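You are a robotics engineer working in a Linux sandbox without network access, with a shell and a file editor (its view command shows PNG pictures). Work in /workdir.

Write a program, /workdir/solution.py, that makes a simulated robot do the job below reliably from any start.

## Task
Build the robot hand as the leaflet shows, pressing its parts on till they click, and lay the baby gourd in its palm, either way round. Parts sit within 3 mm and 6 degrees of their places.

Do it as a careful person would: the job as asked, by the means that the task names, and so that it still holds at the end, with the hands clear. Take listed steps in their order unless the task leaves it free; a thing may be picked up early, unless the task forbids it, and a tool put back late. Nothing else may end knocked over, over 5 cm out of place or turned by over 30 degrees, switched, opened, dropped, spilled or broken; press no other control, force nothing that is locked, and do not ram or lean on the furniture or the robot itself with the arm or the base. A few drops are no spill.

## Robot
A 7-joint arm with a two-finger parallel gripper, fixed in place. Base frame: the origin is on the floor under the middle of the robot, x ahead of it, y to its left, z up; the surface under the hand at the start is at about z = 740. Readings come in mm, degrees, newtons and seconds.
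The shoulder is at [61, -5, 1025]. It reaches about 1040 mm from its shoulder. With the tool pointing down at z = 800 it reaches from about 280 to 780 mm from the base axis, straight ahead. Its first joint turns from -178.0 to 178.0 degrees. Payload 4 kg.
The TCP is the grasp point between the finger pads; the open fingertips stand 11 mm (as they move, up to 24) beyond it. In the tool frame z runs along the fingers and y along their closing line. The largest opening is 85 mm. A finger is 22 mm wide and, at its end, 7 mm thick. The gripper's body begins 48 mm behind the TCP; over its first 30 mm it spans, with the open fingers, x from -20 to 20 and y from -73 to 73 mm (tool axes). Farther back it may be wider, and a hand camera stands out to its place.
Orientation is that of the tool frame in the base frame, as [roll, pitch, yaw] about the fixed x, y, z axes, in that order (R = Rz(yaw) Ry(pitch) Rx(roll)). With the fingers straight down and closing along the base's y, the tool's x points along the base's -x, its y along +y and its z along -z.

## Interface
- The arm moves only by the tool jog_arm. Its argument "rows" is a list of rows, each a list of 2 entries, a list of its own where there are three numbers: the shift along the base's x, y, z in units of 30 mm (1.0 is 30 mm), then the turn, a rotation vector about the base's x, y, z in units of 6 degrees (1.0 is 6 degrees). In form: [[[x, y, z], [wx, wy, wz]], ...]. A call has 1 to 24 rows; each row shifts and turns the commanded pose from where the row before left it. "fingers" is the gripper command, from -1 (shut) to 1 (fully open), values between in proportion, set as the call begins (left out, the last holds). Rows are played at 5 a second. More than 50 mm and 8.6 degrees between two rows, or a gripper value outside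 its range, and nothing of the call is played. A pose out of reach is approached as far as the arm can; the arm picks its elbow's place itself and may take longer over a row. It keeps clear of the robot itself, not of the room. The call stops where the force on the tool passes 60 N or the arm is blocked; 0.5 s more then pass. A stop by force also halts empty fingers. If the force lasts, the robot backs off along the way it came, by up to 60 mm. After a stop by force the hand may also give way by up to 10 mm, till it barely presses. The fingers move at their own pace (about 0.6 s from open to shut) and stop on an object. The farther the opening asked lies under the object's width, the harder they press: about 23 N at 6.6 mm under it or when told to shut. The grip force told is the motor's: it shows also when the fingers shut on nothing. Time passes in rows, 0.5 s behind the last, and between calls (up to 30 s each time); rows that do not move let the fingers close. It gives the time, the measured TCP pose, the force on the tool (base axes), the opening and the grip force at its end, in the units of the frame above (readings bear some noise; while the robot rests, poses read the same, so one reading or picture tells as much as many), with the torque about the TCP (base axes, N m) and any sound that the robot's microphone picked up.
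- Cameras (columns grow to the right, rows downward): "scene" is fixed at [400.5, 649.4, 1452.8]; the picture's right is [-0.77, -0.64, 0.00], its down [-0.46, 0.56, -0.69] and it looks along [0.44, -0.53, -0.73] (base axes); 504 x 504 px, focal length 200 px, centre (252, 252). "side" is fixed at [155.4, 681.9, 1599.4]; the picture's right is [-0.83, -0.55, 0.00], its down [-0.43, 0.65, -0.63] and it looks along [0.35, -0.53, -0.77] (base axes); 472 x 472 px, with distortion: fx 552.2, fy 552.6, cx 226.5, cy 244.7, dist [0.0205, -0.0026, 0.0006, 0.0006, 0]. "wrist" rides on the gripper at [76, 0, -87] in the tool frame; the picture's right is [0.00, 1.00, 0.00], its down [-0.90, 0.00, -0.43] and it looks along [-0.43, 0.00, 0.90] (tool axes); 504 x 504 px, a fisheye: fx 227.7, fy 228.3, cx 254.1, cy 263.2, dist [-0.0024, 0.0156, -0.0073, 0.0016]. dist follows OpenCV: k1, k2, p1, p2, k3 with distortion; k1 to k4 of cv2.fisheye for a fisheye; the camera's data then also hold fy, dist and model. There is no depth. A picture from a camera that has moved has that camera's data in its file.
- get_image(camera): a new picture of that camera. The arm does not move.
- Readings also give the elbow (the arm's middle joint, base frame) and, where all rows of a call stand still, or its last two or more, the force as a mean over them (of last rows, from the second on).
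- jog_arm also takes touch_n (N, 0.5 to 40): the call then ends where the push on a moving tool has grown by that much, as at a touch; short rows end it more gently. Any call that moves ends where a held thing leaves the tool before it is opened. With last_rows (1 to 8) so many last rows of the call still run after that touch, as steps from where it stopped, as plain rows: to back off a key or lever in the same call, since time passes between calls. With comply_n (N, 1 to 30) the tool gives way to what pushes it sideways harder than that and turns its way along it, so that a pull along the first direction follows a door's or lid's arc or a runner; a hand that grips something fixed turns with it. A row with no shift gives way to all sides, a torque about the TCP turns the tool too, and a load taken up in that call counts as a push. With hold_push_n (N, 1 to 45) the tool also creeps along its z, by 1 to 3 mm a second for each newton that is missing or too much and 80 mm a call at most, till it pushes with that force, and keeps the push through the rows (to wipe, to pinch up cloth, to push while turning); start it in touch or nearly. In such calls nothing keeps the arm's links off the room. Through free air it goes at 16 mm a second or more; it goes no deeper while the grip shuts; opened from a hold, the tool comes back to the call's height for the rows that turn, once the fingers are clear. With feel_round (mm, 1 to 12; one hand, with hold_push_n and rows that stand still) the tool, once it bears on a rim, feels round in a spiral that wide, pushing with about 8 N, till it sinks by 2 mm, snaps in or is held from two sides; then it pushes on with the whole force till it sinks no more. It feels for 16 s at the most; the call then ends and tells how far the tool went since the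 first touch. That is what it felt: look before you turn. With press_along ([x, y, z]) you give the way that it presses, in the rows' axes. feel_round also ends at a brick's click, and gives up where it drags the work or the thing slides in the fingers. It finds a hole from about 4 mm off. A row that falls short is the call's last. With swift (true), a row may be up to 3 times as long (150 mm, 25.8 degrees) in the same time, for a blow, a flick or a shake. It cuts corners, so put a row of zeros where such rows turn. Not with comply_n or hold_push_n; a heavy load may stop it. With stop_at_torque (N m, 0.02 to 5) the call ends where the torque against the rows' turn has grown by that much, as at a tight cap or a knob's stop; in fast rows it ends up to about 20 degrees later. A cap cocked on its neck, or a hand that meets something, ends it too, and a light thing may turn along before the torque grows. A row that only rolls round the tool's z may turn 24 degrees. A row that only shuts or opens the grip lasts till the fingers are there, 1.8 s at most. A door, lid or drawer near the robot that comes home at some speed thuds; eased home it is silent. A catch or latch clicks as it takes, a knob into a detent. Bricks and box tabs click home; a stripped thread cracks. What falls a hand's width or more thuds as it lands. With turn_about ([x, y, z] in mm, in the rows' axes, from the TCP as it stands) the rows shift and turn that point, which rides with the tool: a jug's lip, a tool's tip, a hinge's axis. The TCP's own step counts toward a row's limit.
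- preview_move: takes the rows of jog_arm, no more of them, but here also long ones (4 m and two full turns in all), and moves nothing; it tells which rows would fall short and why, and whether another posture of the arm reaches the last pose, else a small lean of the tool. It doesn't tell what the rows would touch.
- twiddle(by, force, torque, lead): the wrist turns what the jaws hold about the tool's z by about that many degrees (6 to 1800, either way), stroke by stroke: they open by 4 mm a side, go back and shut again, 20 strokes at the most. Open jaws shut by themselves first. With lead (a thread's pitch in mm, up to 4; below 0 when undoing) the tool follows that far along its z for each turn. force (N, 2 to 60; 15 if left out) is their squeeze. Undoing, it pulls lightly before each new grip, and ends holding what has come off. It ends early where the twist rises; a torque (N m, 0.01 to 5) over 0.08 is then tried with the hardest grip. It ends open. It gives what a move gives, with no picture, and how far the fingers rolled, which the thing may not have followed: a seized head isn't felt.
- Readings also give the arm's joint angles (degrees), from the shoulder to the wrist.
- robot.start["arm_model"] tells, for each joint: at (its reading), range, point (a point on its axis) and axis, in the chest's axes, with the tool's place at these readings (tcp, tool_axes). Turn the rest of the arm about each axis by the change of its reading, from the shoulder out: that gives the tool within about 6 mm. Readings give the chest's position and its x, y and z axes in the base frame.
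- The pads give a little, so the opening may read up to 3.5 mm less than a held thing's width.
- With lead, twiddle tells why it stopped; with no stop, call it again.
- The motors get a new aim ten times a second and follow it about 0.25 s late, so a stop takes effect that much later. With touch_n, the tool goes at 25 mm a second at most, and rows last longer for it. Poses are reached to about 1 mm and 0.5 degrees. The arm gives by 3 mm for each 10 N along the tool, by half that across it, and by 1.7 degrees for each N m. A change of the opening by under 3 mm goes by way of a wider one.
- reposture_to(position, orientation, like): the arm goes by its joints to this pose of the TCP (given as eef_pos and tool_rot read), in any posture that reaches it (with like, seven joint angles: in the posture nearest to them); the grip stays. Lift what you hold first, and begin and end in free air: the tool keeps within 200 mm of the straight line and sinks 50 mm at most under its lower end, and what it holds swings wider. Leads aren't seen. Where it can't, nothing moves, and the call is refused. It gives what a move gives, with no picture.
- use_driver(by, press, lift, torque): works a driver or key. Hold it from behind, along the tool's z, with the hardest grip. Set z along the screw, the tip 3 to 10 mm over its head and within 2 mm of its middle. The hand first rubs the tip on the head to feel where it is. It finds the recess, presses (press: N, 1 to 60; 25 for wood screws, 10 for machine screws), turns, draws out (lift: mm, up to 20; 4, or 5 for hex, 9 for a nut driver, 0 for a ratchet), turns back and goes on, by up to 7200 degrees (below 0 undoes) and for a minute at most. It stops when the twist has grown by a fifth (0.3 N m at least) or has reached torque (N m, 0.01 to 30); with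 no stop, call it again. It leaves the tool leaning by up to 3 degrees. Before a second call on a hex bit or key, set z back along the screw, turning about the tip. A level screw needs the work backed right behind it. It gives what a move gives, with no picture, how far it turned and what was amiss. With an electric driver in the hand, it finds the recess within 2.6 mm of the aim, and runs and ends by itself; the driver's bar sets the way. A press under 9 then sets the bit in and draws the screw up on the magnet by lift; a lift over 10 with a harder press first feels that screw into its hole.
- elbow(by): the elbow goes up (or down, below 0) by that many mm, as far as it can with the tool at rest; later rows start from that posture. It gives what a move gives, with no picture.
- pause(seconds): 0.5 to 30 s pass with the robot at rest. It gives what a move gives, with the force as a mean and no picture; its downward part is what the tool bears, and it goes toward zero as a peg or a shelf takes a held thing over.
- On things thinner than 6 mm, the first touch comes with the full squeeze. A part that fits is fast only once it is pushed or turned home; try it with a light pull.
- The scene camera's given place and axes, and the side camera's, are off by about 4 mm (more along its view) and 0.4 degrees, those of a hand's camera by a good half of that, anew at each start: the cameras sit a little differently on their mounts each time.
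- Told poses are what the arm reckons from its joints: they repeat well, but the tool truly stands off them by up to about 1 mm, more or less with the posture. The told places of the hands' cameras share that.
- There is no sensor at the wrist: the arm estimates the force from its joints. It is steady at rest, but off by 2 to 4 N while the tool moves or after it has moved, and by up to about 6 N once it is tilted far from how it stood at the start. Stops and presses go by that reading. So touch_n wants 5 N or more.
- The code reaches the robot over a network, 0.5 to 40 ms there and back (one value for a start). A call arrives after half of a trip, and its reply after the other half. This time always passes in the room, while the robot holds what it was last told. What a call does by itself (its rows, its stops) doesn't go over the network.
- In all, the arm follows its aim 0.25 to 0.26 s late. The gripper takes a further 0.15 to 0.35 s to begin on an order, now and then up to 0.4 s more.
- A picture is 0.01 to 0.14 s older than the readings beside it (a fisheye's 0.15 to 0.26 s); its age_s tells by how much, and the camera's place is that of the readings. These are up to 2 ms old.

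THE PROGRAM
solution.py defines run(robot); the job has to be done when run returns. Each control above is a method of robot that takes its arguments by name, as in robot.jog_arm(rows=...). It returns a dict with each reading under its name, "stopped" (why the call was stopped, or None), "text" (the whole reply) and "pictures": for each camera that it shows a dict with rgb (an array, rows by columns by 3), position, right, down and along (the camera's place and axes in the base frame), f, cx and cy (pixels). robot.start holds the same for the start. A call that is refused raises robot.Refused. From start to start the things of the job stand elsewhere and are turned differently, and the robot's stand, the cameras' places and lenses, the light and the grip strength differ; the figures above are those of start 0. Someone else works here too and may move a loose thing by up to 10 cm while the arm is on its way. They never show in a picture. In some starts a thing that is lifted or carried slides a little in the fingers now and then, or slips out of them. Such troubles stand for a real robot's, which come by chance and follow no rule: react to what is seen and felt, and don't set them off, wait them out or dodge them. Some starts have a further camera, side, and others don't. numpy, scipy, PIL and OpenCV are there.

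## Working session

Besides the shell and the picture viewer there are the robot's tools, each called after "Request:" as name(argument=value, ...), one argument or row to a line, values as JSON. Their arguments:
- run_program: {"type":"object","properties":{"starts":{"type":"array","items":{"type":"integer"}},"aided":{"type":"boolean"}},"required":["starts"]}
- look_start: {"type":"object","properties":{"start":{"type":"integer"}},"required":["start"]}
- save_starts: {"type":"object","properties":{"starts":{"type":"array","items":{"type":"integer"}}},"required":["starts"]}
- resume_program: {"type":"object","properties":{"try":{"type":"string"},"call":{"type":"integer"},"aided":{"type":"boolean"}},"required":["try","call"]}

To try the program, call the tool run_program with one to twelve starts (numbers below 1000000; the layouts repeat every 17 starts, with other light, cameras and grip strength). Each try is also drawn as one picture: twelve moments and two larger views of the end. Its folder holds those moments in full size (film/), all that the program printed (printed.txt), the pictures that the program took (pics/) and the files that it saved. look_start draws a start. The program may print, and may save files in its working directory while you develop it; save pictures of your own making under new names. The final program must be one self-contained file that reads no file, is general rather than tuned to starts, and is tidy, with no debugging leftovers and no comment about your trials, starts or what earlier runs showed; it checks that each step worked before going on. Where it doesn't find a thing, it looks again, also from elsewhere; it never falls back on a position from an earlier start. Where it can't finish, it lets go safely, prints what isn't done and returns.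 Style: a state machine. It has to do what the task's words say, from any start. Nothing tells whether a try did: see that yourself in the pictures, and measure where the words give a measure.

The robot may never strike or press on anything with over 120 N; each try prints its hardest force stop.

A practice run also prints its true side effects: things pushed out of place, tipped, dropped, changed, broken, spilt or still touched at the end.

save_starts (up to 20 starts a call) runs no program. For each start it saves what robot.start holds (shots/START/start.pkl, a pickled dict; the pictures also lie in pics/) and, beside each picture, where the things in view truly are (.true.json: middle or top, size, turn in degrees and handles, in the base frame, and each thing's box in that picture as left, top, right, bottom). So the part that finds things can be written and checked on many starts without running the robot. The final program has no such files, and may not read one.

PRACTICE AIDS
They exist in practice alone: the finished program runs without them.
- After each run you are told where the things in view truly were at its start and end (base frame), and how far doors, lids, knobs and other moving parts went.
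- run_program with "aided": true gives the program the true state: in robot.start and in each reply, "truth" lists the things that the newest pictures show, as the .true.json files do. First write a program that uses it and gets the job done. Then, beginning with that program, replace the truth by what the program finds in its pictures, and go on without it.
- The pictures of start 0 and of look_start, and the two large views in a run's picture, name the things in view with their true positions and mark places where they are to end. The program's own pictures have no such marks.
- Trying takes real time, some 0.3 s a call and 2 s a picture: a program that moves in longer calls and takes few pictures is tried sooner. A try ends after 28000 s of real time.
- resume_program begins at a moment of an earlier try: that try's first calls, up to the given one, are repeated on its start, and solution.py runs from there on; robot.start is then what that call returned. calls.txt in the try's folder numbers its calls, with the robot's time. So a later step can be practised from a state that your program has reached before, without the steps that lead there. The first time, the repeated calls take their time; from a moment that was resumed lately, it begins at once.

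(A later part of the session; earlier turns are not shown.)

View /workdir/v/wrist1.png

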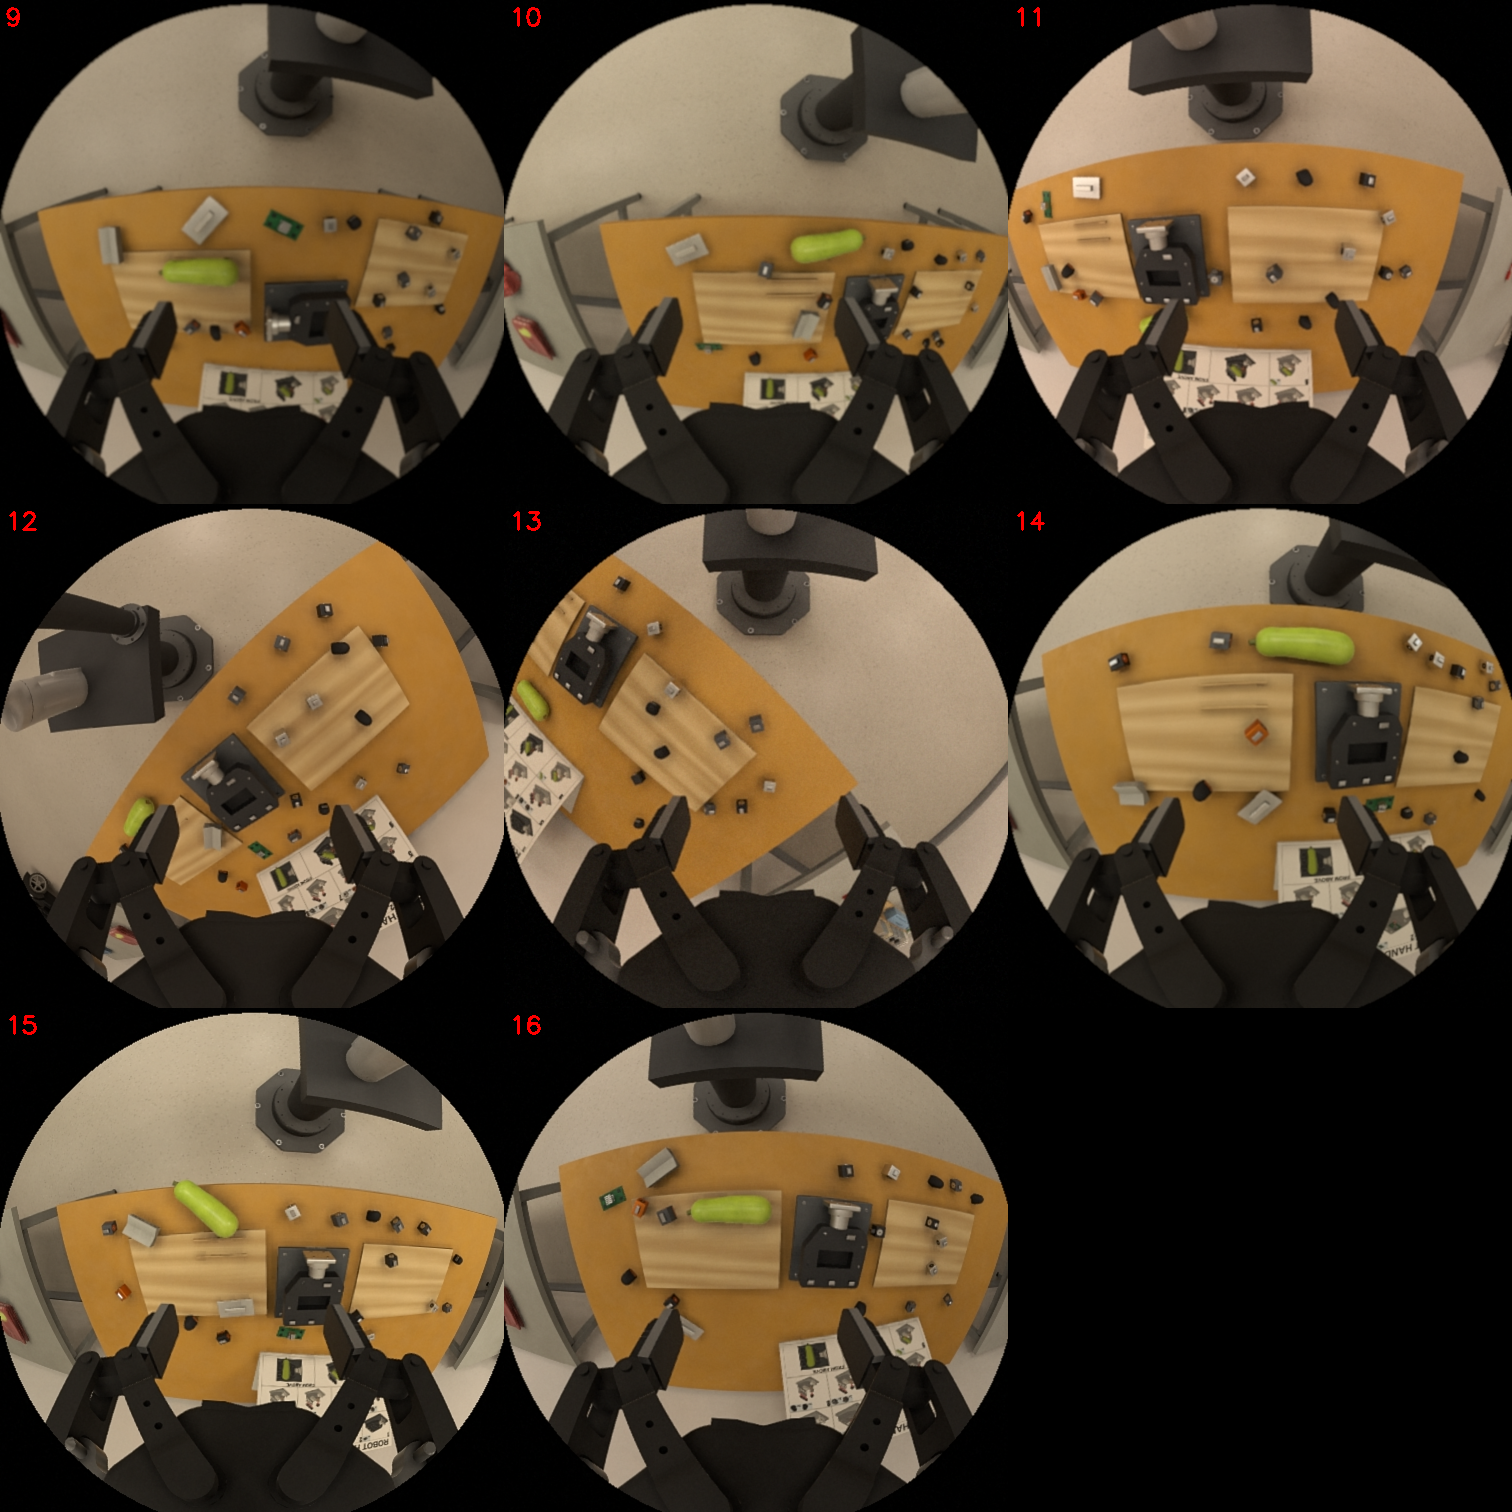

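```bash
cd /workdir; python3 -c "
import json,pickle,collections,numpy as np
for s in range(17):
    T=json.load(open(f'shots/{s}/pics/000_scene.true.json'))['things']
    print(s,'rmax',max(int(np.hypot(t['centre'][0]-60,t['centre'][1])) for t in T),'rmin',min(int(np.hypot(t['centre'][0]-60,t['centre'][1])) for t in T))
    for t in T:
        if t['tilt']>3: print('   ',t['name'],t['centre'],t['yaw'],t['tilt'],t['foot_top_z'])
"; cat shots/9/pics/000_wrist.true.json | tr '{' '\n' | cut -c1-120
```

```text
0 rmax 786 rmin 295
1 rmax 854 rmin 406
    driver board [730.0, -299.0, 757.0] -30.0 12 [740.0, 773.0]
    finger tip [536.0, 425.0, 760.0] 106.0 28 [740.0, 779.0]
    finger upper link [713.0, 220.0, 753.0] 59.0 78 [735.0, 770.0]
2 rmax 781 rmin 325
    palm pad [424.0, -326.0, 759.0] -148.0 11 [740.0, 778.0]
    palm cover [679.0, -208.0, 751.0] 131.0 4 [739.0, 763.0]
3 rmax 702 rmin 250
    finger lower link [595.0, 207.0, 752.0] -1.0 90 [740.0, 764.0]
    finger upper link [602.0, 422.0, 752.0] -158.0 90 [740.0, 764.0]
    finger upper link [573.0, 153.0, 760.0] 38.0 23 [739.0, 782.0]
4 rmax 860 rmin 308
    finger upper link [388.0, 47.0, 752.0] 12.0 90 [740.0, 764.0]
    finger lower link [634.0, 195.0, 761.0] 87.0 23 [740.0, 781.0]
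5 rmax 755 rmin 299
    palm pad [733.0, -127.0, 756.0] 111.0 7 [740.0, 772.0]
6 rmax 774 rmin 277
    palm cover [565.0, -388.0, 751.0] 75.0 4 [739.0, 763.0]
    finger upper link [604.0, 425.0, 752.0] 147.0 90 [740.0, 764.0]
7 rmax 794 rmin 378
    baby gourd [420.0, -209.0, 763.0] 73.0 18 [729.0, 797.0]
    palm cover [578.0, -466.0, 751.0] 127.0 4 [739.0, 763.0]
    finger upper link [712.0, 177.0, 753.0] 68.0 78 [735.0, 770.0]
8 rmax 784 rmin 286
    palm pad [364.0, -572.0, 756.0] 58.0 7 [740.0, 772.0]
    finger motor [393.0, 42.0, 752.0] 80.0 90 [740.0, 764.0]
9 rmax 796 rmin 398
    palm pad [495.0, -454.0, 757.0] -1.0 9 [740.0, 774.0]
    finger motor [429.0, 246.0, 752.0] -22.0 90 [740.0, 764.0]
10 rmax 784 rmin 357
    driver board [693.0, -464.0, 753.0] 96.0 14 [740.0, 767.0]
    finger upper link [709.0, 264.0, 751.0] -74.0 109 [733.0, 770.0]
11 rmax 695 rmin 319
    finger upper link [557.0, 31.0, 752.0] 105.0 90 [740.0, 764.0]
    finger motor [551.0, 406.0, 752.0] -102.0 90 [740.0, 764.0]
12 rmax 823 rmin 368
    finger motor [-18.0, 678.0, 760.0] -168.0 31 [740.0, 780.0]
13 rmax 702 rmin 320
    driver board [0.0, -688.0, 754.0] 25.0 8 [740.0, 768.0]
    finger motor [614.0, -310.0, 752.0] -162.0 90 [740.0, 764.0]
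    finger upper link [691.0, -136.0, 759.0] -99.0 27 [740.0, 778.0]
14 rmax 783 rmin 279
    palm pad [628.0, -539.0, 758.0] -82.0 10 [740.0, 775.0]
    palm cover [662.0, -271.0, 753.0] -40.0 7 [739.0, 768.0]
15 rmax 718 rmin 358
    palm pad [433.0, -475.0, 757.0] -117.0 9 [740.0, 774.0]
    baby gourd [388.0, -328.0, 763.0] -132.0 17 [728.0, 798.0]
16 rmax 902 rmin 316
    finger motor [486.0, 342.0, 752.0] 89.0 90 [740.0, 764.0]

"time_s": 0.0, "things": [
"name": "robot hand stand", "centre": [664.0, -47.0, 772.0], "size": [160.0, 180.0, 64.0], "yaw": 1.0, "tilt": 0, "foot_
"name": "palm pad", "centre": [495.0, -454.0, 757.0], "size": [76.0, 44.0, 22.0], "yaw": -1.0, "tilt": 9, "foot_top_z": 
"name": "baby gourd", "centre": [548.0, -266.0, 772.0], "size": [158.0, 52.0, 49.0], "yaw": -90.0, "tilt": 3, "foot_top_
"name": "driver board", "centre": [469.0, -103.0, 748.0], "size": [71.0, 35.0, 17.0], "yaw": -116.0, "tilt": 0, "foot_to
"name": "palm cover", "centre": [458.0, -248.0, 749.0], "size": [84.0, 46.0, 18.0], "yaw": -44.0, "tilt": 0, "foot_top_z
"name": "finger motor", "centre": [819.0, 240.0, 756.0], "size": [24.0, 24.0, 32.0], "yaw": -82.0, "tilt": 0, "foot_top_
"name": "finger lower link", "centre": [615.0, 289.0, 765.0], "size": [24.0, 28.0, 33.0], "yaw": -148.0, "tilt": 0, "foo
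"name": "finger upper link", "centre": [580.0, 184.0, 764.0], "size": [24.0, 29.0, 31.0], "yaw": 116.0, "tilt": 0, "foot
"name": "finger tip", "centre": [803.0, 96.0, 756.0], "size": [24.0, 28.0, 32.0], "yaw": -163.0, "tilt": 0, "foot_top_z"
"name": "finger motor", "centre": [429.0, 246.0, 752.0], "size": [24.0, 24.0, 32.0], "yaw": -22.0, "tilt": 90, "foot_top
"name": "finger lower link", "centre": [461.0, -20.0, 756.0], "size": [24.0, 28.0, 33.0], "yaw": -173.0, "tilt": 0, "foo
"name": "finger upper link", "centre": [468.0, 177.0, 764.0], "size": [24.0, 29.0, 31.0], "yaw": -121.0, "tilt": 0, "foo
"name": "finger tip", "centre": [457.0, 32.0, 756.0], "size": [24.0, 28.0, 32.0], "yaw": -49.0, "tilt": 0, "foot_top_z":
"name": "finger motor", "centre": [632.0, 128.0, 765.0], "size": [24.0, 24.0, 32.0], "yaw": -178.0, "tilt": 0, "foot_top
"name": "finger lower link", "centre": [512.0, 335.0, 765.0], "size": [24.0, 28.0, 33.0], "yaw": 41.0, "tilt": 0, "foot_
"name": "finger upper link", "centre": [750.0, 201.0, 755.0], "size": [24.0, 29.0, 31.0], "yaw": 98.0, "tilt": 0, "foot_
```

```bash
mkdir -p /workdir/dev; cd /workdir; cat > dev/base.py <<'EOF'
import numpy as np, cv2, pickle, time
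from scipy.spatial.transform import Rotation as Rot

class Cam:
    def __init__(s, p):
        s.pos=np.array(p['position'],float)
        R=np.array([p['right'],p['down'],p['along']],float)
        u,_,vt=np.linalg.svd(R); s.R=u@vt
        s.f=np.array([p['f'],p.get('fy',p['f'])]); s.c=np.array([p['cx'],p['cy']])
        s.model=p.get('model'); s.k=np.array(p.get('dist',[0]*5),float); s.rgb=p.get('rgb')
    def project(s,P):
        q=(np.asarray(P,float)-s.pos)@s.R.T
        if s.model=='fisheye':
            r=np.hypot(q[...,0],q[...,1])+1e-9; t=np.arctan2(r,q[...,2]); t2=t*t
            d=t*(1+t2*(s.k[0]+t2*(s.k[1]+t2*(s.k[2]+t2*s.k[3]))))
            return q[...,:2]*(d/r)[...,None]*s.f+s.c
        x=q[...,:2]/q[...,2:]; r2=(x*x).sum(-1,keepdims=True)
        return x*(1+r2*(s.k[0]+r2*s.k[1]))*s.f+s.c
    def ray(s,uv):
        x=(np.asarray(uv,float)-s.c)/s.f
        if s.model=='fisheye':
            d=np.linalg.norm(x,axis=-1)+1e-9; t=d.copy()
            for _ in range(6):
                t2=t*t; t=d/(1+t2*(s.k[0]+t2*(s.k[1]+t2*(s.k[2]+t2*s.k[3]))))
            q=np.concatenate([x*(np.sin(t)/d)[...,None],np.cos(t)[...,None]],-1)
        else:
            q=np.concatenate([x,np.ones_like(x[...,:1])],-1); q/=np.linalg.norm(q,axis=-1,keepdims=True)
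        return q@s.R
    def on_z(s,uv,z):
        r=s.ray(uv); return s.pos+r*((z-s.pos[2])/r[...,2])[...,None]

def Rz(a): return Rot.from_euler('z',a,degrees=True).as_matrix()
def Ry(a): return Rot.from_euler('y',a,degrees=True).as_matrix()
def Rx(a): return Rot.from_euler('x',a,degrees=True).as_matrix()
DOWN=np.diag([-1.,1,-1])
CAMP=np.array([76.,0,-87])

class Arm:
    def __init__(s,robot):
        s.r=robot; s.last=robot.start; s.sync()
    def sync(s):
        s.p=np.array(s.last['eef_pos']); s.R=Rot.from_euler('xyz',s.last['tool_rot'],degrees=True).as_matrix()
    def go(s,p,R=None,step=40,**kw):
        R=s.R if R is None else R
        d=np.array(p,float)-s.p; w=Rot.from_matrix(R@s.R.T).as_rotvec(degrees=True)
        n=int(max(1,np.ceil(np.linalg.norm(d)/step),np.ceil(np.linalg.norm(w)/8)))
        row=[(d/n/30).tolist(),(w/n/6).tolist()]
        k=n
        while k>0:
            m=min(k,24); s.last=s.r.jog_arm(rows=[row]*m,**kw); k-=m
            if s.last['stopped']: print('stopped',s.last['stopped']); break
        s.sync()
        return s.last
EOF
python3 -c "
exec(open('dev/base.py').read())
d=pickle.load(open('shots/0/start.pkl','rb'))
c=Cam(d['pictures']['side'])
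print(c.on_z([[99,245],[196,125],[23,216]],740))
"
cat dev/base.py > solution.py; cat >> solution.py <<'EOF'
def run(robot):
    a=Arm(robot); out=[]
    print([k for k in robot.start], dir(robot))
    print(robot.start.get('truth'))
    def shot(cp,R):
        t=time.time()
        r=a.go(np.array(cp)-R@CAMP,R)
        print(r['text'],list(r), list(r['pictures']),time.time()-t); t=time.time()
        r=robot.get_image(camera='wrist'); out.append(r); print(time.time()-t)
    R=Ry(-15)@DOWN
    shot([700,30,1050],R)
    print(out[-1]['text']); print(out[-1].get('truth'))
    pickle.dump(out,open('out.pkl','wb'))
EOF
```

```text
[[ 756.31989259  236.50970473  740.        ]
 [ 813.13663647 -179.66172623  740.        ]
 [ 942.47360854  265.12156542  740.        ]]
```

Request:
run_program(
  starts=[0],
  aided=true,
)

```text
start 0: the program ran to its end; ended at 3 s after 2 calls; force stops 0; side effects: none; picture: runs/002_start0/film.png
truly, at the start (base frame, mm): robot hand stand middle [514.0, 60.0, 772.0], turned -91.0 degrees; palm pad middle [423.0, -465.0, 751.0], turned 159.0 degrees; baby gourd middle [448.0, -166.0, 772.0], turned -90.0 degrees; driver board middle [554.0, -135.0, 757.0], turned -32.0 degrees; palm cover middle [354.0, -60.0, 749.0], turned 107.0 degrees; finger motor middle [491.0, 505.0, 756.0], turned -151.0 degrees; finger lower link middle [487.0, 187.0, 765.0], turned -142.0 degrees; finger upper link middle [362.0, 276.0, 755.0], turned -76.0 degrees; finger tip middle [643.0, 271.0, 756.0], turned 94.0 degrees; finger motor middle [350.0, 57.0, 756.0], turned 139.0 degrees; finger lower link middle [769.0, 341.0, 756.0], turned -15.0 degrees; finger upper link middle [342.0, 109.0, 755.0], turned -8.0 degrees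; finger tip middle [548.0, 313.0, 765.0], turned -91.0 degrees; finger motor middle [711.0, -74.0, 756.0], turned -149.0 degrees; finger lower link middle [348.0, 389.0, 756.0], turned 68.0 degrees; finger upper link middle [361.0, 183.0, 755.0], turned -175.0 degrees
truly, at the end (base frame, mm): robot hand stand middle [514.0, 60.0, 772.0], turned -91.0 degrees; palm pad middle [423.0, -465.0, 751.0], turned 159.0 degrees; baby gourd middle [448.0, -166.0, 772.0], turned -90.0 degrees; driver board middle [554.0, -135.0, 757.0], turned -32.0 degrees; palm cover middle [354.0, -60.0, 749.0], turned 107.0 degrees; finger motor middle [491.0, 505.0, 756.0], turned -151.0 degrees; finger lower link middle [487.0, 187.0, 765.0], turned -142.0 degrees; finger upper link middle [362.0, 276.0, 755.0], turned -76.0 degrees; finger tip middle [643.0, 271.0, 756.0], turned 94.0 degrees; finger motor middle [350.0, 57.0, 756.0], turned 139.0 degrees; finger lower link middle [769.0, 341.0, 756.0], turned -15.0 degrees; finger upper link middle [342.0, 109.0, 755.0], turned -8.0 degrees; finger tip middle [548.0, 313.0, 765.0], turned -91.0 degrees; finger motor middle [711.0, -74.0, 756.0], turned -149.0 degrees; finger lower link middle [348.0, 389.0, 756.0], turned 68.0 degrees; finger upper link middle [361.0, 183.0, 755.0], turned -175.0 degrees
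, 'grip_width', 'grip_force', 'joint angles', 'elbow', "joints allow a turn about the tool's z of", 'chest position', 'chest axes', 'truth', 'pictures'] [] 1.2758088111877441
0.9031991958618164
taken
[{'name': 'robot hand stand', 'centre': [514.0, 60.0, 772.0], 'size': [160.0, 180.0, 64.0], 'yaw': -91.0, 'tilt': 0, 'foot_top_z': [740.0, 804.0]}, {'name': 'palm pad', 'centre': [423.0, -465.0, 751.0], 'size': [76.0, 44.0, 22.0], 'yaw': 159.0, 'tilt': 0, 'foot_top_z': [740.0, 762.0]}, {'name': 'baby gourd', 'centre': [448.0, -166.0, 772.0], 'size': [158.0, 52.0, 49.0], 'yaw': -90.0, 'tilt': 3, 'foot_top_z': [744.0, 801.0]}, {'name': 'driver board', 'centre': [554.0, -135.0, 757.0], 'size': [71.0, 35.0, 17.0], 'yaw': -32.0, 'tilt': 0, 'foot_top_z': [749.0, 766.0]}, {'name': 'palm cover', 'centre': [354.0, -60.0, 749.0], 'size': [84.0, 46.0, 18.0], 'yaw': 107.0, 'tilt': 0, 'foot_top_z': [740.0, 757.0]}, {'name': 'finger motor', 'centre': [491.0, 505.0, 756.0], 'size': [24.0, 24.0, 32.0], 'yaw': -151.0, 'tilt': 0, 'foot_top_z': [740.0, 772.0]}, {'name': 'finger lower link', 'centre': [487.0, 187.0, 765.0], 'size': [24.0, 28.0, 33.0], 'yaw': -142.0, 'tilt': 0, 'foot_top_z': [749.0, 782.0]}, {'name': 'finger upper link', 'centre': [362.0, 276.0, 755.0], 'size': [24.0, 29.0, 31.0], 'yaw': -76.0, 'tilt': 0, 'foot_top_z': [740.0, 771.0]}, {'name': 'finger tip', 'centre': [643.0, 271.0, 756.0], 'size': [24.0, 28.0, 32.0], 'yaw': 94.0, 'tilt': 0, 'foot_top_z': [740.0, 772.0]}, {'name': 'finger motor', 'centre': [350.0, 57.0, 756.0], 'size': [24.0, 24.0, 32.0], 'yaw': 139.0, 'tilt': 0, 'foot_top_z': [740.0, 772.0]}, {'name': 'finger lower link', 'centre': [769.0, 341.0, 756.0], 'size': [24.0, 28.0, 33.0], 'yaw': -15.0, 'tilt': 0, 'foot_top_z': [740.0, 773.0]}, {'name': 'finger upper link',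 'centre': [342.0, 109.0, 755.0], 'size': [24.0, 29.0, 31.0], 'yaw': -8.0, 'tilt': 0, 'foot_top_z': [740.0, 771.0]}, {'name': 'finger tip', 'centre': [548.0, 313.0, 765.0], 'size': [24.0, 28.0, 32.0], 'yaw': -91.0, 'tilt': 0, 'foot_top_z': [749.0, 781.0]}, {'name': 'finger motor', 'centre': [711.0, -74.0, 756.0], 'size': [24.0, 24.0, 32.0], 'yaw': -149.0, 'tilt': 0, 'foot_top_z': [740.0, 772.0]}, {'name': 'finger lower link', 'centre': [348.0, 389.0, 756.0], 'size': [24.0, 28.0, 33.0], 'yaw': 68.0, 'tilt': 0, 'foot_top_z': [740.0, 773.0]}, {'name': 'finger upper link', 'centre': [361.0, 183.0, 755.0], 'size': [24.0, 29.0, 31.0], 'yaw': -175.0, 'tilt': 0, 'foot_top_z': [740.0, 771.0]}]
```

```bash
cd /workdir; find runs/002_start0 -type f; cut -c1-900 runs/002_start0/printed.txt | grep -v "^\[{'name"; cat runs/002_start0/calls.txt | cut -c1-300
```

```text
runs/002_start0/film/01_0s.png
runs/002_start0/film/03_0s.png
runs/002_start0/film/11_3s.png
runs/002_start0/film/07_3s.png
runs/002_start0/film/10_3s.png
runs/002_start0/film/06_3s.png
runs/002_start0/film/02_0s.png
runs/002_start0/film/09_3s.png
runs/002_start0/film/00_0s.png
runs/002_start0/film/04_0s.png
runs/002_start0/film/08_3s.png
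runs/002_start0/film/05_0s.png
runs/002_start0/calls.txt
runs/002_start0/solution.py
runs/002_start0/printed.txt
runs/002_start0/pics/000_scene.png
runs/002_start0/pics/000_wrist.json
runs/002_start0/pics/000_scene.json
runs/002_start0/pics/000_wrist.png
runs/002_start0/pics/002_wrist.png
runs/002_start0/pics/002_wrist.json
runs/002_start0/pics/000_side.json
runs/002_start0/pics/000_side.png
runs/002_start0/out.pkl
runs/002_start0/film.png
['stopped', 'text', 'time', 'eef_pos', 'tool_rot', 'ft_force', 'wrist_torque', 'grip_width', 'grip_force', 'joint angles', 'elbow', 'chest position', 'chest axes', 'truth', 'pictures', 'arm_model'] ['Refused', '__class__', '__delattr__', '__dict__', '__dir__', '__doc__', '__eq__', '__firstlineno__', '__format__', '__ge__', '__getattr__', '__getattribute__', '__getstate__', '__gt__', '__hash__', '__init__', '__init_subclass__', '__le__', '__lt__', '__module__', '__ne__', '__new__', '__reduce__', '__reduce_ex__', '__repr__', '__setattr__', '__sizeof__', '__static_attributes__', '__str__', '__subclasshook__', '__weakref__', '_answer', '_n', 'start']
time: 2.5
eef_pos: [796.1, 31.5, 985.4]
tool_rot: [-179.7, 14.7, -179.9]
ft_force: [-1.0, 0.3, 0.1]
wrist_torque: [-0.1, -0.15, 0.14]
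grip_width: 85.2
grip_force: 0.0
joint angles: [11.0, 56.0, 33.1, 32.7, -28.4, 80.8, -173.6]
elbow: [405.0, 61.1, 1256.9]
joints allow a turn about the tool's z of: [0.0, -360.0]
chest position: [0.2, -0.1, 1024.6]
chest axes: [[1.0, 0.0, 0.0], [0.0, 1.0, 0.0], [0.0, 0.0, 1.0]] ['stopped', 'text', 'time', 'eef_pos', 'tool_rot', 'ft_force', 'wrist_torque', 'grip_width', 'grip_force', 'joint angles', 'elbow', "joints allow a turn about the tool's z of", 'chest position', 'chest axes', 'truth', 'pictures'] [] 1.2758088111877441
0.9031991958618164
taken
1 2.5 s jog_arm
2 2.6 s get_image
```

View /workdir/runs/002_start0/film.png

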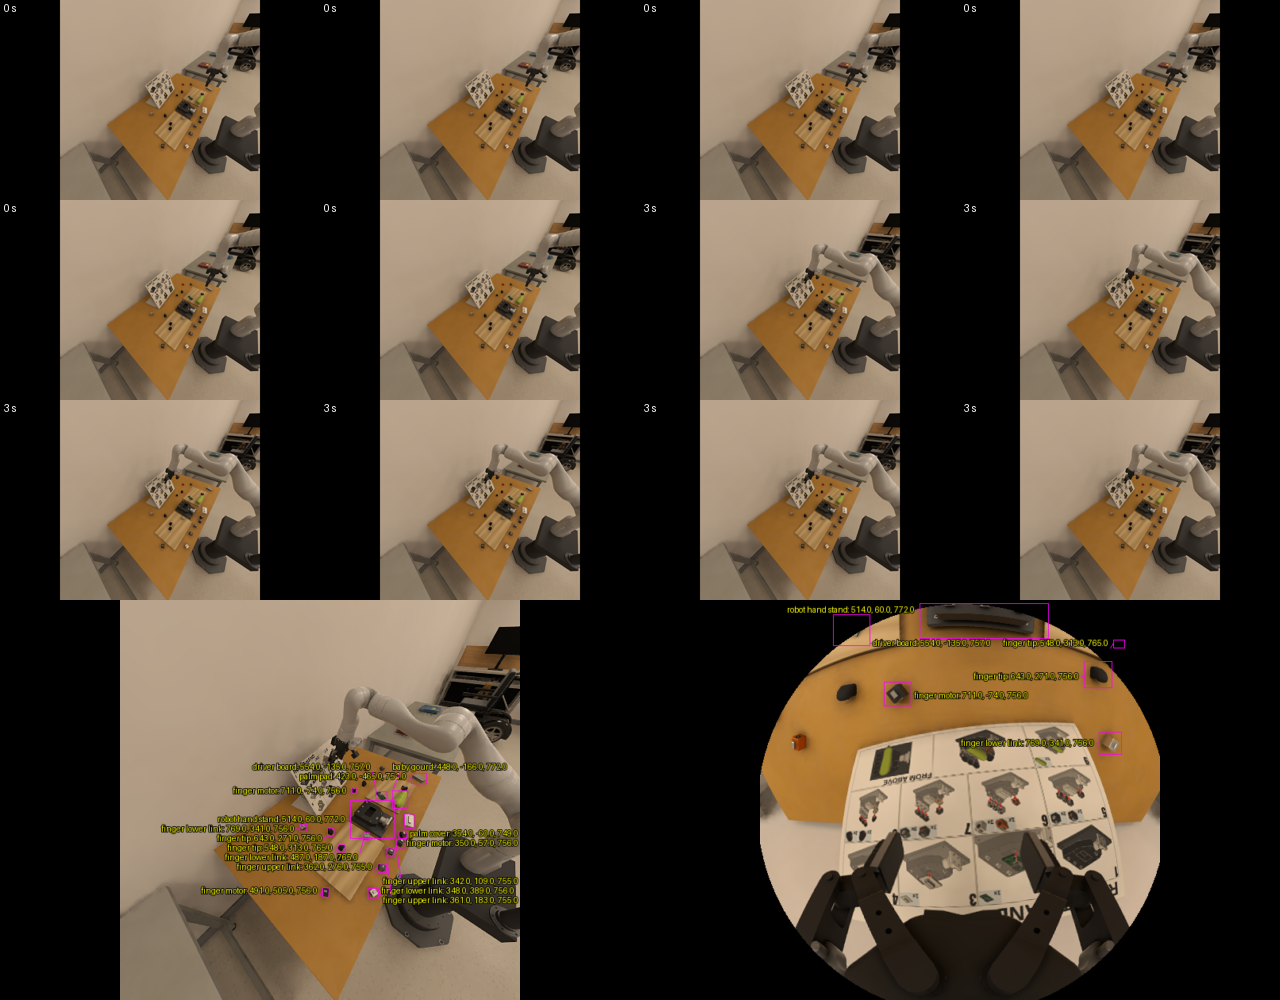

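```bash
cd /workdir; python3 -c "
exec(open('dev/base.py').read())
d=pickle.load(open('shots/0/start.pkl','rb'))
c=Cam(d['pictures']['side'])
A,B=c.on_z([[99,245],[196,125]],740)
e=(B-A)/np.linalg.norm(B-A)
r=c.ray([128.5,7.5]); t=((B-c.pos)@e)/(r@e); T=c.pos+t*r
print(A,B,T,np.linalg.norm(T-B),(T-B)/np.linalg.norm(T-B))
up=(T-B)/np.linalg.norm(T-B)
o=pickle.load(open('runs/002_start0/out.pkl','rb'))
w=Cam(o[0]['pictures']['wrist'])
u,v=np.meshgrid(np.arange(-10,430,0.33),np.arange(310,-10,-0.33))
uv=w.project(A+u[...,None]*e+v[...,None]*up).astype(np.float32)
cv2.imwrite('v/a.png',cv2.remap(w.rgb[...,::-1],uv,None,cv2.INTER_CUBIC))
"
```

```text
[756.31989259 236.50970473 740.        ] [ 813.13663647 -179.66172623  740.        ] [ 962.83196847 -159.22495257 1003.29718903] 303.56509003595255 [0.49312433 0.06732254 0.86735003]
```

View /workdir/v/a.png

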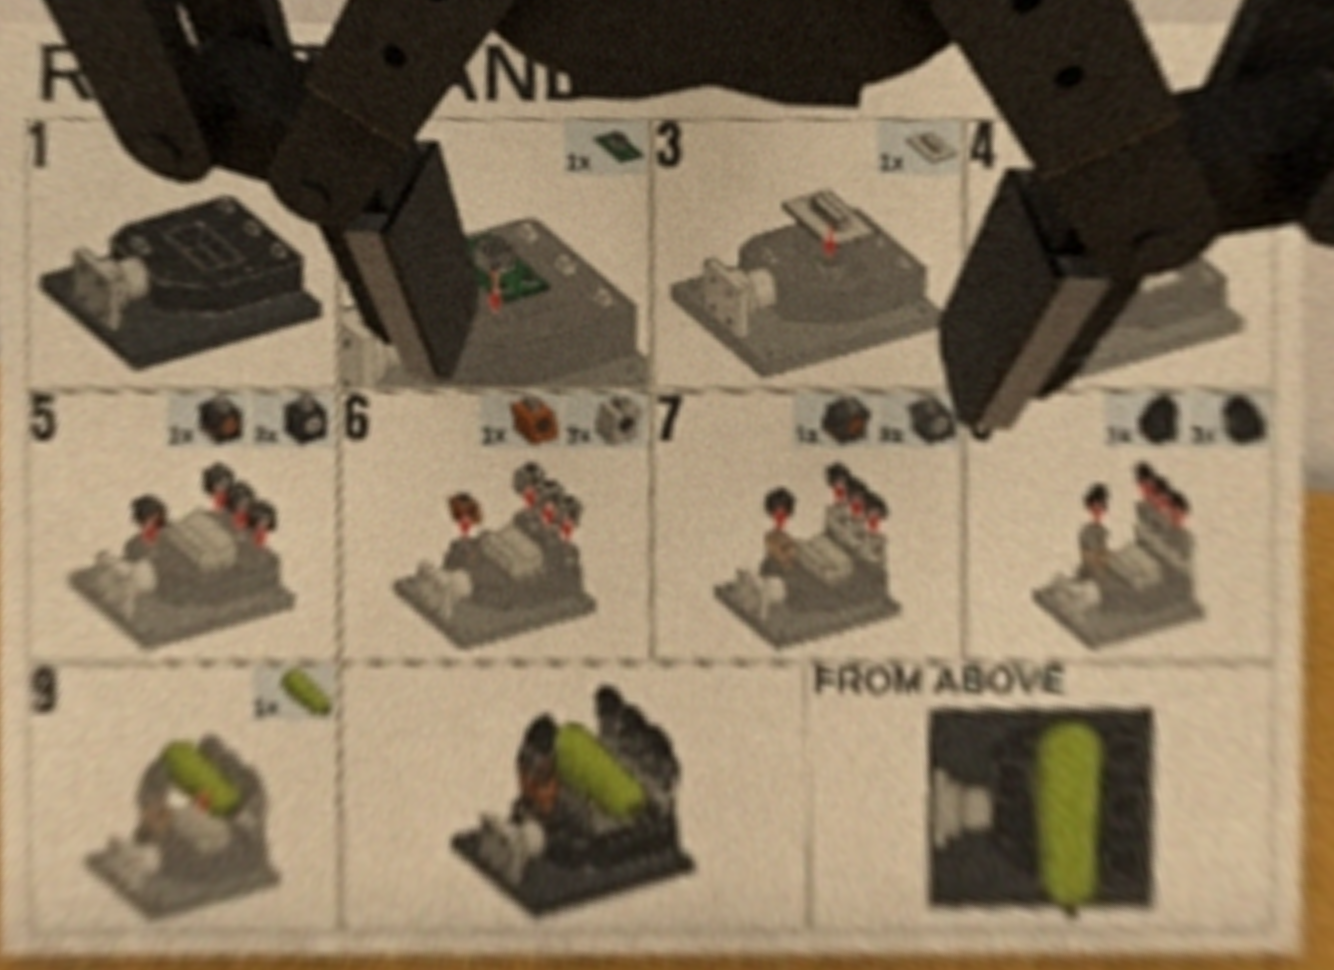

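```bash
cd /workdir; cat dev/base.py > solution.py; cat >> solution.py <<'EOF'
def run(robot):
    a=Arm(robot); out=[]
    A=np.array([756.3,236.5,740]); e=np.array([56.8,-416.2,0]); e/=np.linalg.norm(e); up=np.array([0.493,0.0673,0.867]); n=np.cross(e,up)
    R=Rz(7.8)@Ry(-75)@DOWN
    a.go([650,0,1100],R)
    for u,v in [(50,228),(153,228),(257,228),(360,228),(360,137),(257,137),(153,137),(50,137),(50,55),(180,55),(335,55)]:
      for du,dv in [(0,-22),(5,-8),(-4,5)]:
        cp=A+(u+du)*e+(v+dv)*up+n*92
        r=a.go(cp-R@CAMP,R); robot.pause(seconds=0.5)
        out.append(robot.get_image(camera='wrist')['pictures']['wrist'])
    pickle.dump(out,open('out.pkl','wb'))
EOF
```

```text
(no output)
```

Request:
run_program(
  starts=[0],
)

```text
start 0: the program ran to its end; ended at 77 s after 100 calls; force stops 0; side effects: none; picture: runs/003_start0/film.png
truly, at the start (base frame, mm): robot hand stand middle [514.0, 60.0, 772.0], turned -91.0 degrees; palm pad middle [423.0, -465.0, 751.0], turned 159.0 degrees; baby gourd middle [448.0, -166.0, 772.0], turned -90.0 degrees; driver board middle [554.0, -135.0, 757.0], turned -32.0 degrees; palm cover middle [354.0, -60.0, 749.0], turned 107.0 degrees; finger motor middle [491.0, 505.0, 756.0], turned -151.0 degrees; finger lower link middle [487.0, 187.0, 765.0], turned -142.0 degrees; finger upper link middle [362.0, 276.0, 755.0], turned -76.0 degrees; finger tip middle [643.0, 271.0, 756.0], turned 94.0 degrees; finger motor middle [350.0, 57.0, 756.0], turned 139.0 degrees; finger lower link middle [769.0, 341.0, 756.0], turned -15.0 degrees; finger upper link middle [342.0, 109.0, 755.0], turned -8.0 degrees; finger tip middle [548.0, 313.0, 765.0], turned -91.0 degrees; finger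 motor middle [711.0, -74.0, 756.0], turned -149.0 degrees; finger lower link middle [348.0, 389.0, 756.0], turned 68.0 degrees; finger upper link middle [361.0, 183.0, 755.0], turned -175.0 degrees
truly, at the end (base frame, mm): robot hand stand middle [514.0, 60.0, 772.0], turned -91.0 degrees; palm pad middle [423.0, -465.0, 751.0], turned 159.0 degrees; baby gourd middle [448.0, -166.0, 772.0], turned -90.0 degrees; driver board middle [554.0, -135.0, 757.0], turned -32.0 degrees; palm cover middle [354.0, -60.0, 749.0], turned 107.0 degrees; finger motor middle [491.0, 505.0, 756.0], turned -151.0 degrees; finger lower link middle [487.0, 187.0, 765.0], turned -142.0 degrees; finger upper link middle [362.0, 276.0, 755.0], turned -76.0 degrees; finger tip middle [643.0, 271.0, 756.0], turned 94.0 degrees; finger motor middle [350.0, 57.0, 756.0], turned 139.0 degrees; finger lower link middle [769.0, 341.0, 756.0], turned -15.0 degrees; finger upper link middle [342.0, 109.0, 755.0], turned -8.0 degrees; finger tip middle [548.0, 313.0, 765.0], turned -91.0 degrees; finger motor middle [711.0, -74.0, 756.0], turned -149.0 degrees; finger lower link middle [348.0, 389.0, 756.0], turned 68.0 degrees; finger upper link middle [361.0, 183.0, 755.0], turned -175.0 degrees
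```

```bash
cd /workdir; cat runs/003_start0/printed.txt; python3 -c "
exec(open('dev/base.py').read())
A=np.array([756.3,236.5,740]); e=np.array([56.8,-416.2,0]); e/=np.linalg.norm(e); up=np.array([0.493,0.0673,0.867])
o=pickle.load(open('runs/003_start0/out.pkl','rb'))
ims=[]
for i,(u0,v0) in enumerate([(50,228),(153,228),(257,228),(360,228),(360,137),(257,137),(153,137),(50,137),(50,48),(180,48),(335,48)]):
    acc=[]
    for j in [1,0,2]:
        w=Cam(o[i*3+j])
        u,v=np.meshgrid(u0+np.arange(-55,55,0.15),v0+np.arange(48,-48,-0.15))
        uv=w.project(A+u[...,None]*e+v[...,None]*up).astype(np.float32)
        im=cv2.remap(w.rgb[...,::-1],uv,None,cv2.INTER_CUBIC).astype(np.float32)
        if acc:
            M=np.eye(3,dtype=np.float32)
            try:
              _,M=cv2.findTransformECC(acc[0].mean(2),im.mean(2),M,cv2.MOTION_HOMOGRAPHY,(3,100,1e-6),None,9)
              im=cv2.warpPerspective(im,M,im.shape[1::-1],flags=cv2.INTER_CUBIC|cv2.WARP_INVERSE_MAP,borderMode=cv2.BORDER_REPLICATE)
            except: continue
        acc.append(im)
    im=np.mean(acc,0); im=im+1.2*(im-cv2.GaussianBlur(im,None,4))
    im=255*np.clip(im/np.percentile(im.reshape(-1,3),90,axis=0),0,1)**0.75
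    ims.append(im.astype(np.uint8))
cv2.imwrite('v/l1.png',np.vstack([np.hstack(ims[0:2]),np.hstack(ims[2:4])]))
cv2.imwrite('v/l2.png',np.vstack([np.hstack([ims[7],ims[6]]),np.hstack([ims[5],ims[4]])]))
cv2.imwrite('v/l3.png',np.hstack(ims[8:11]))
"
```

```text
(no output)
```

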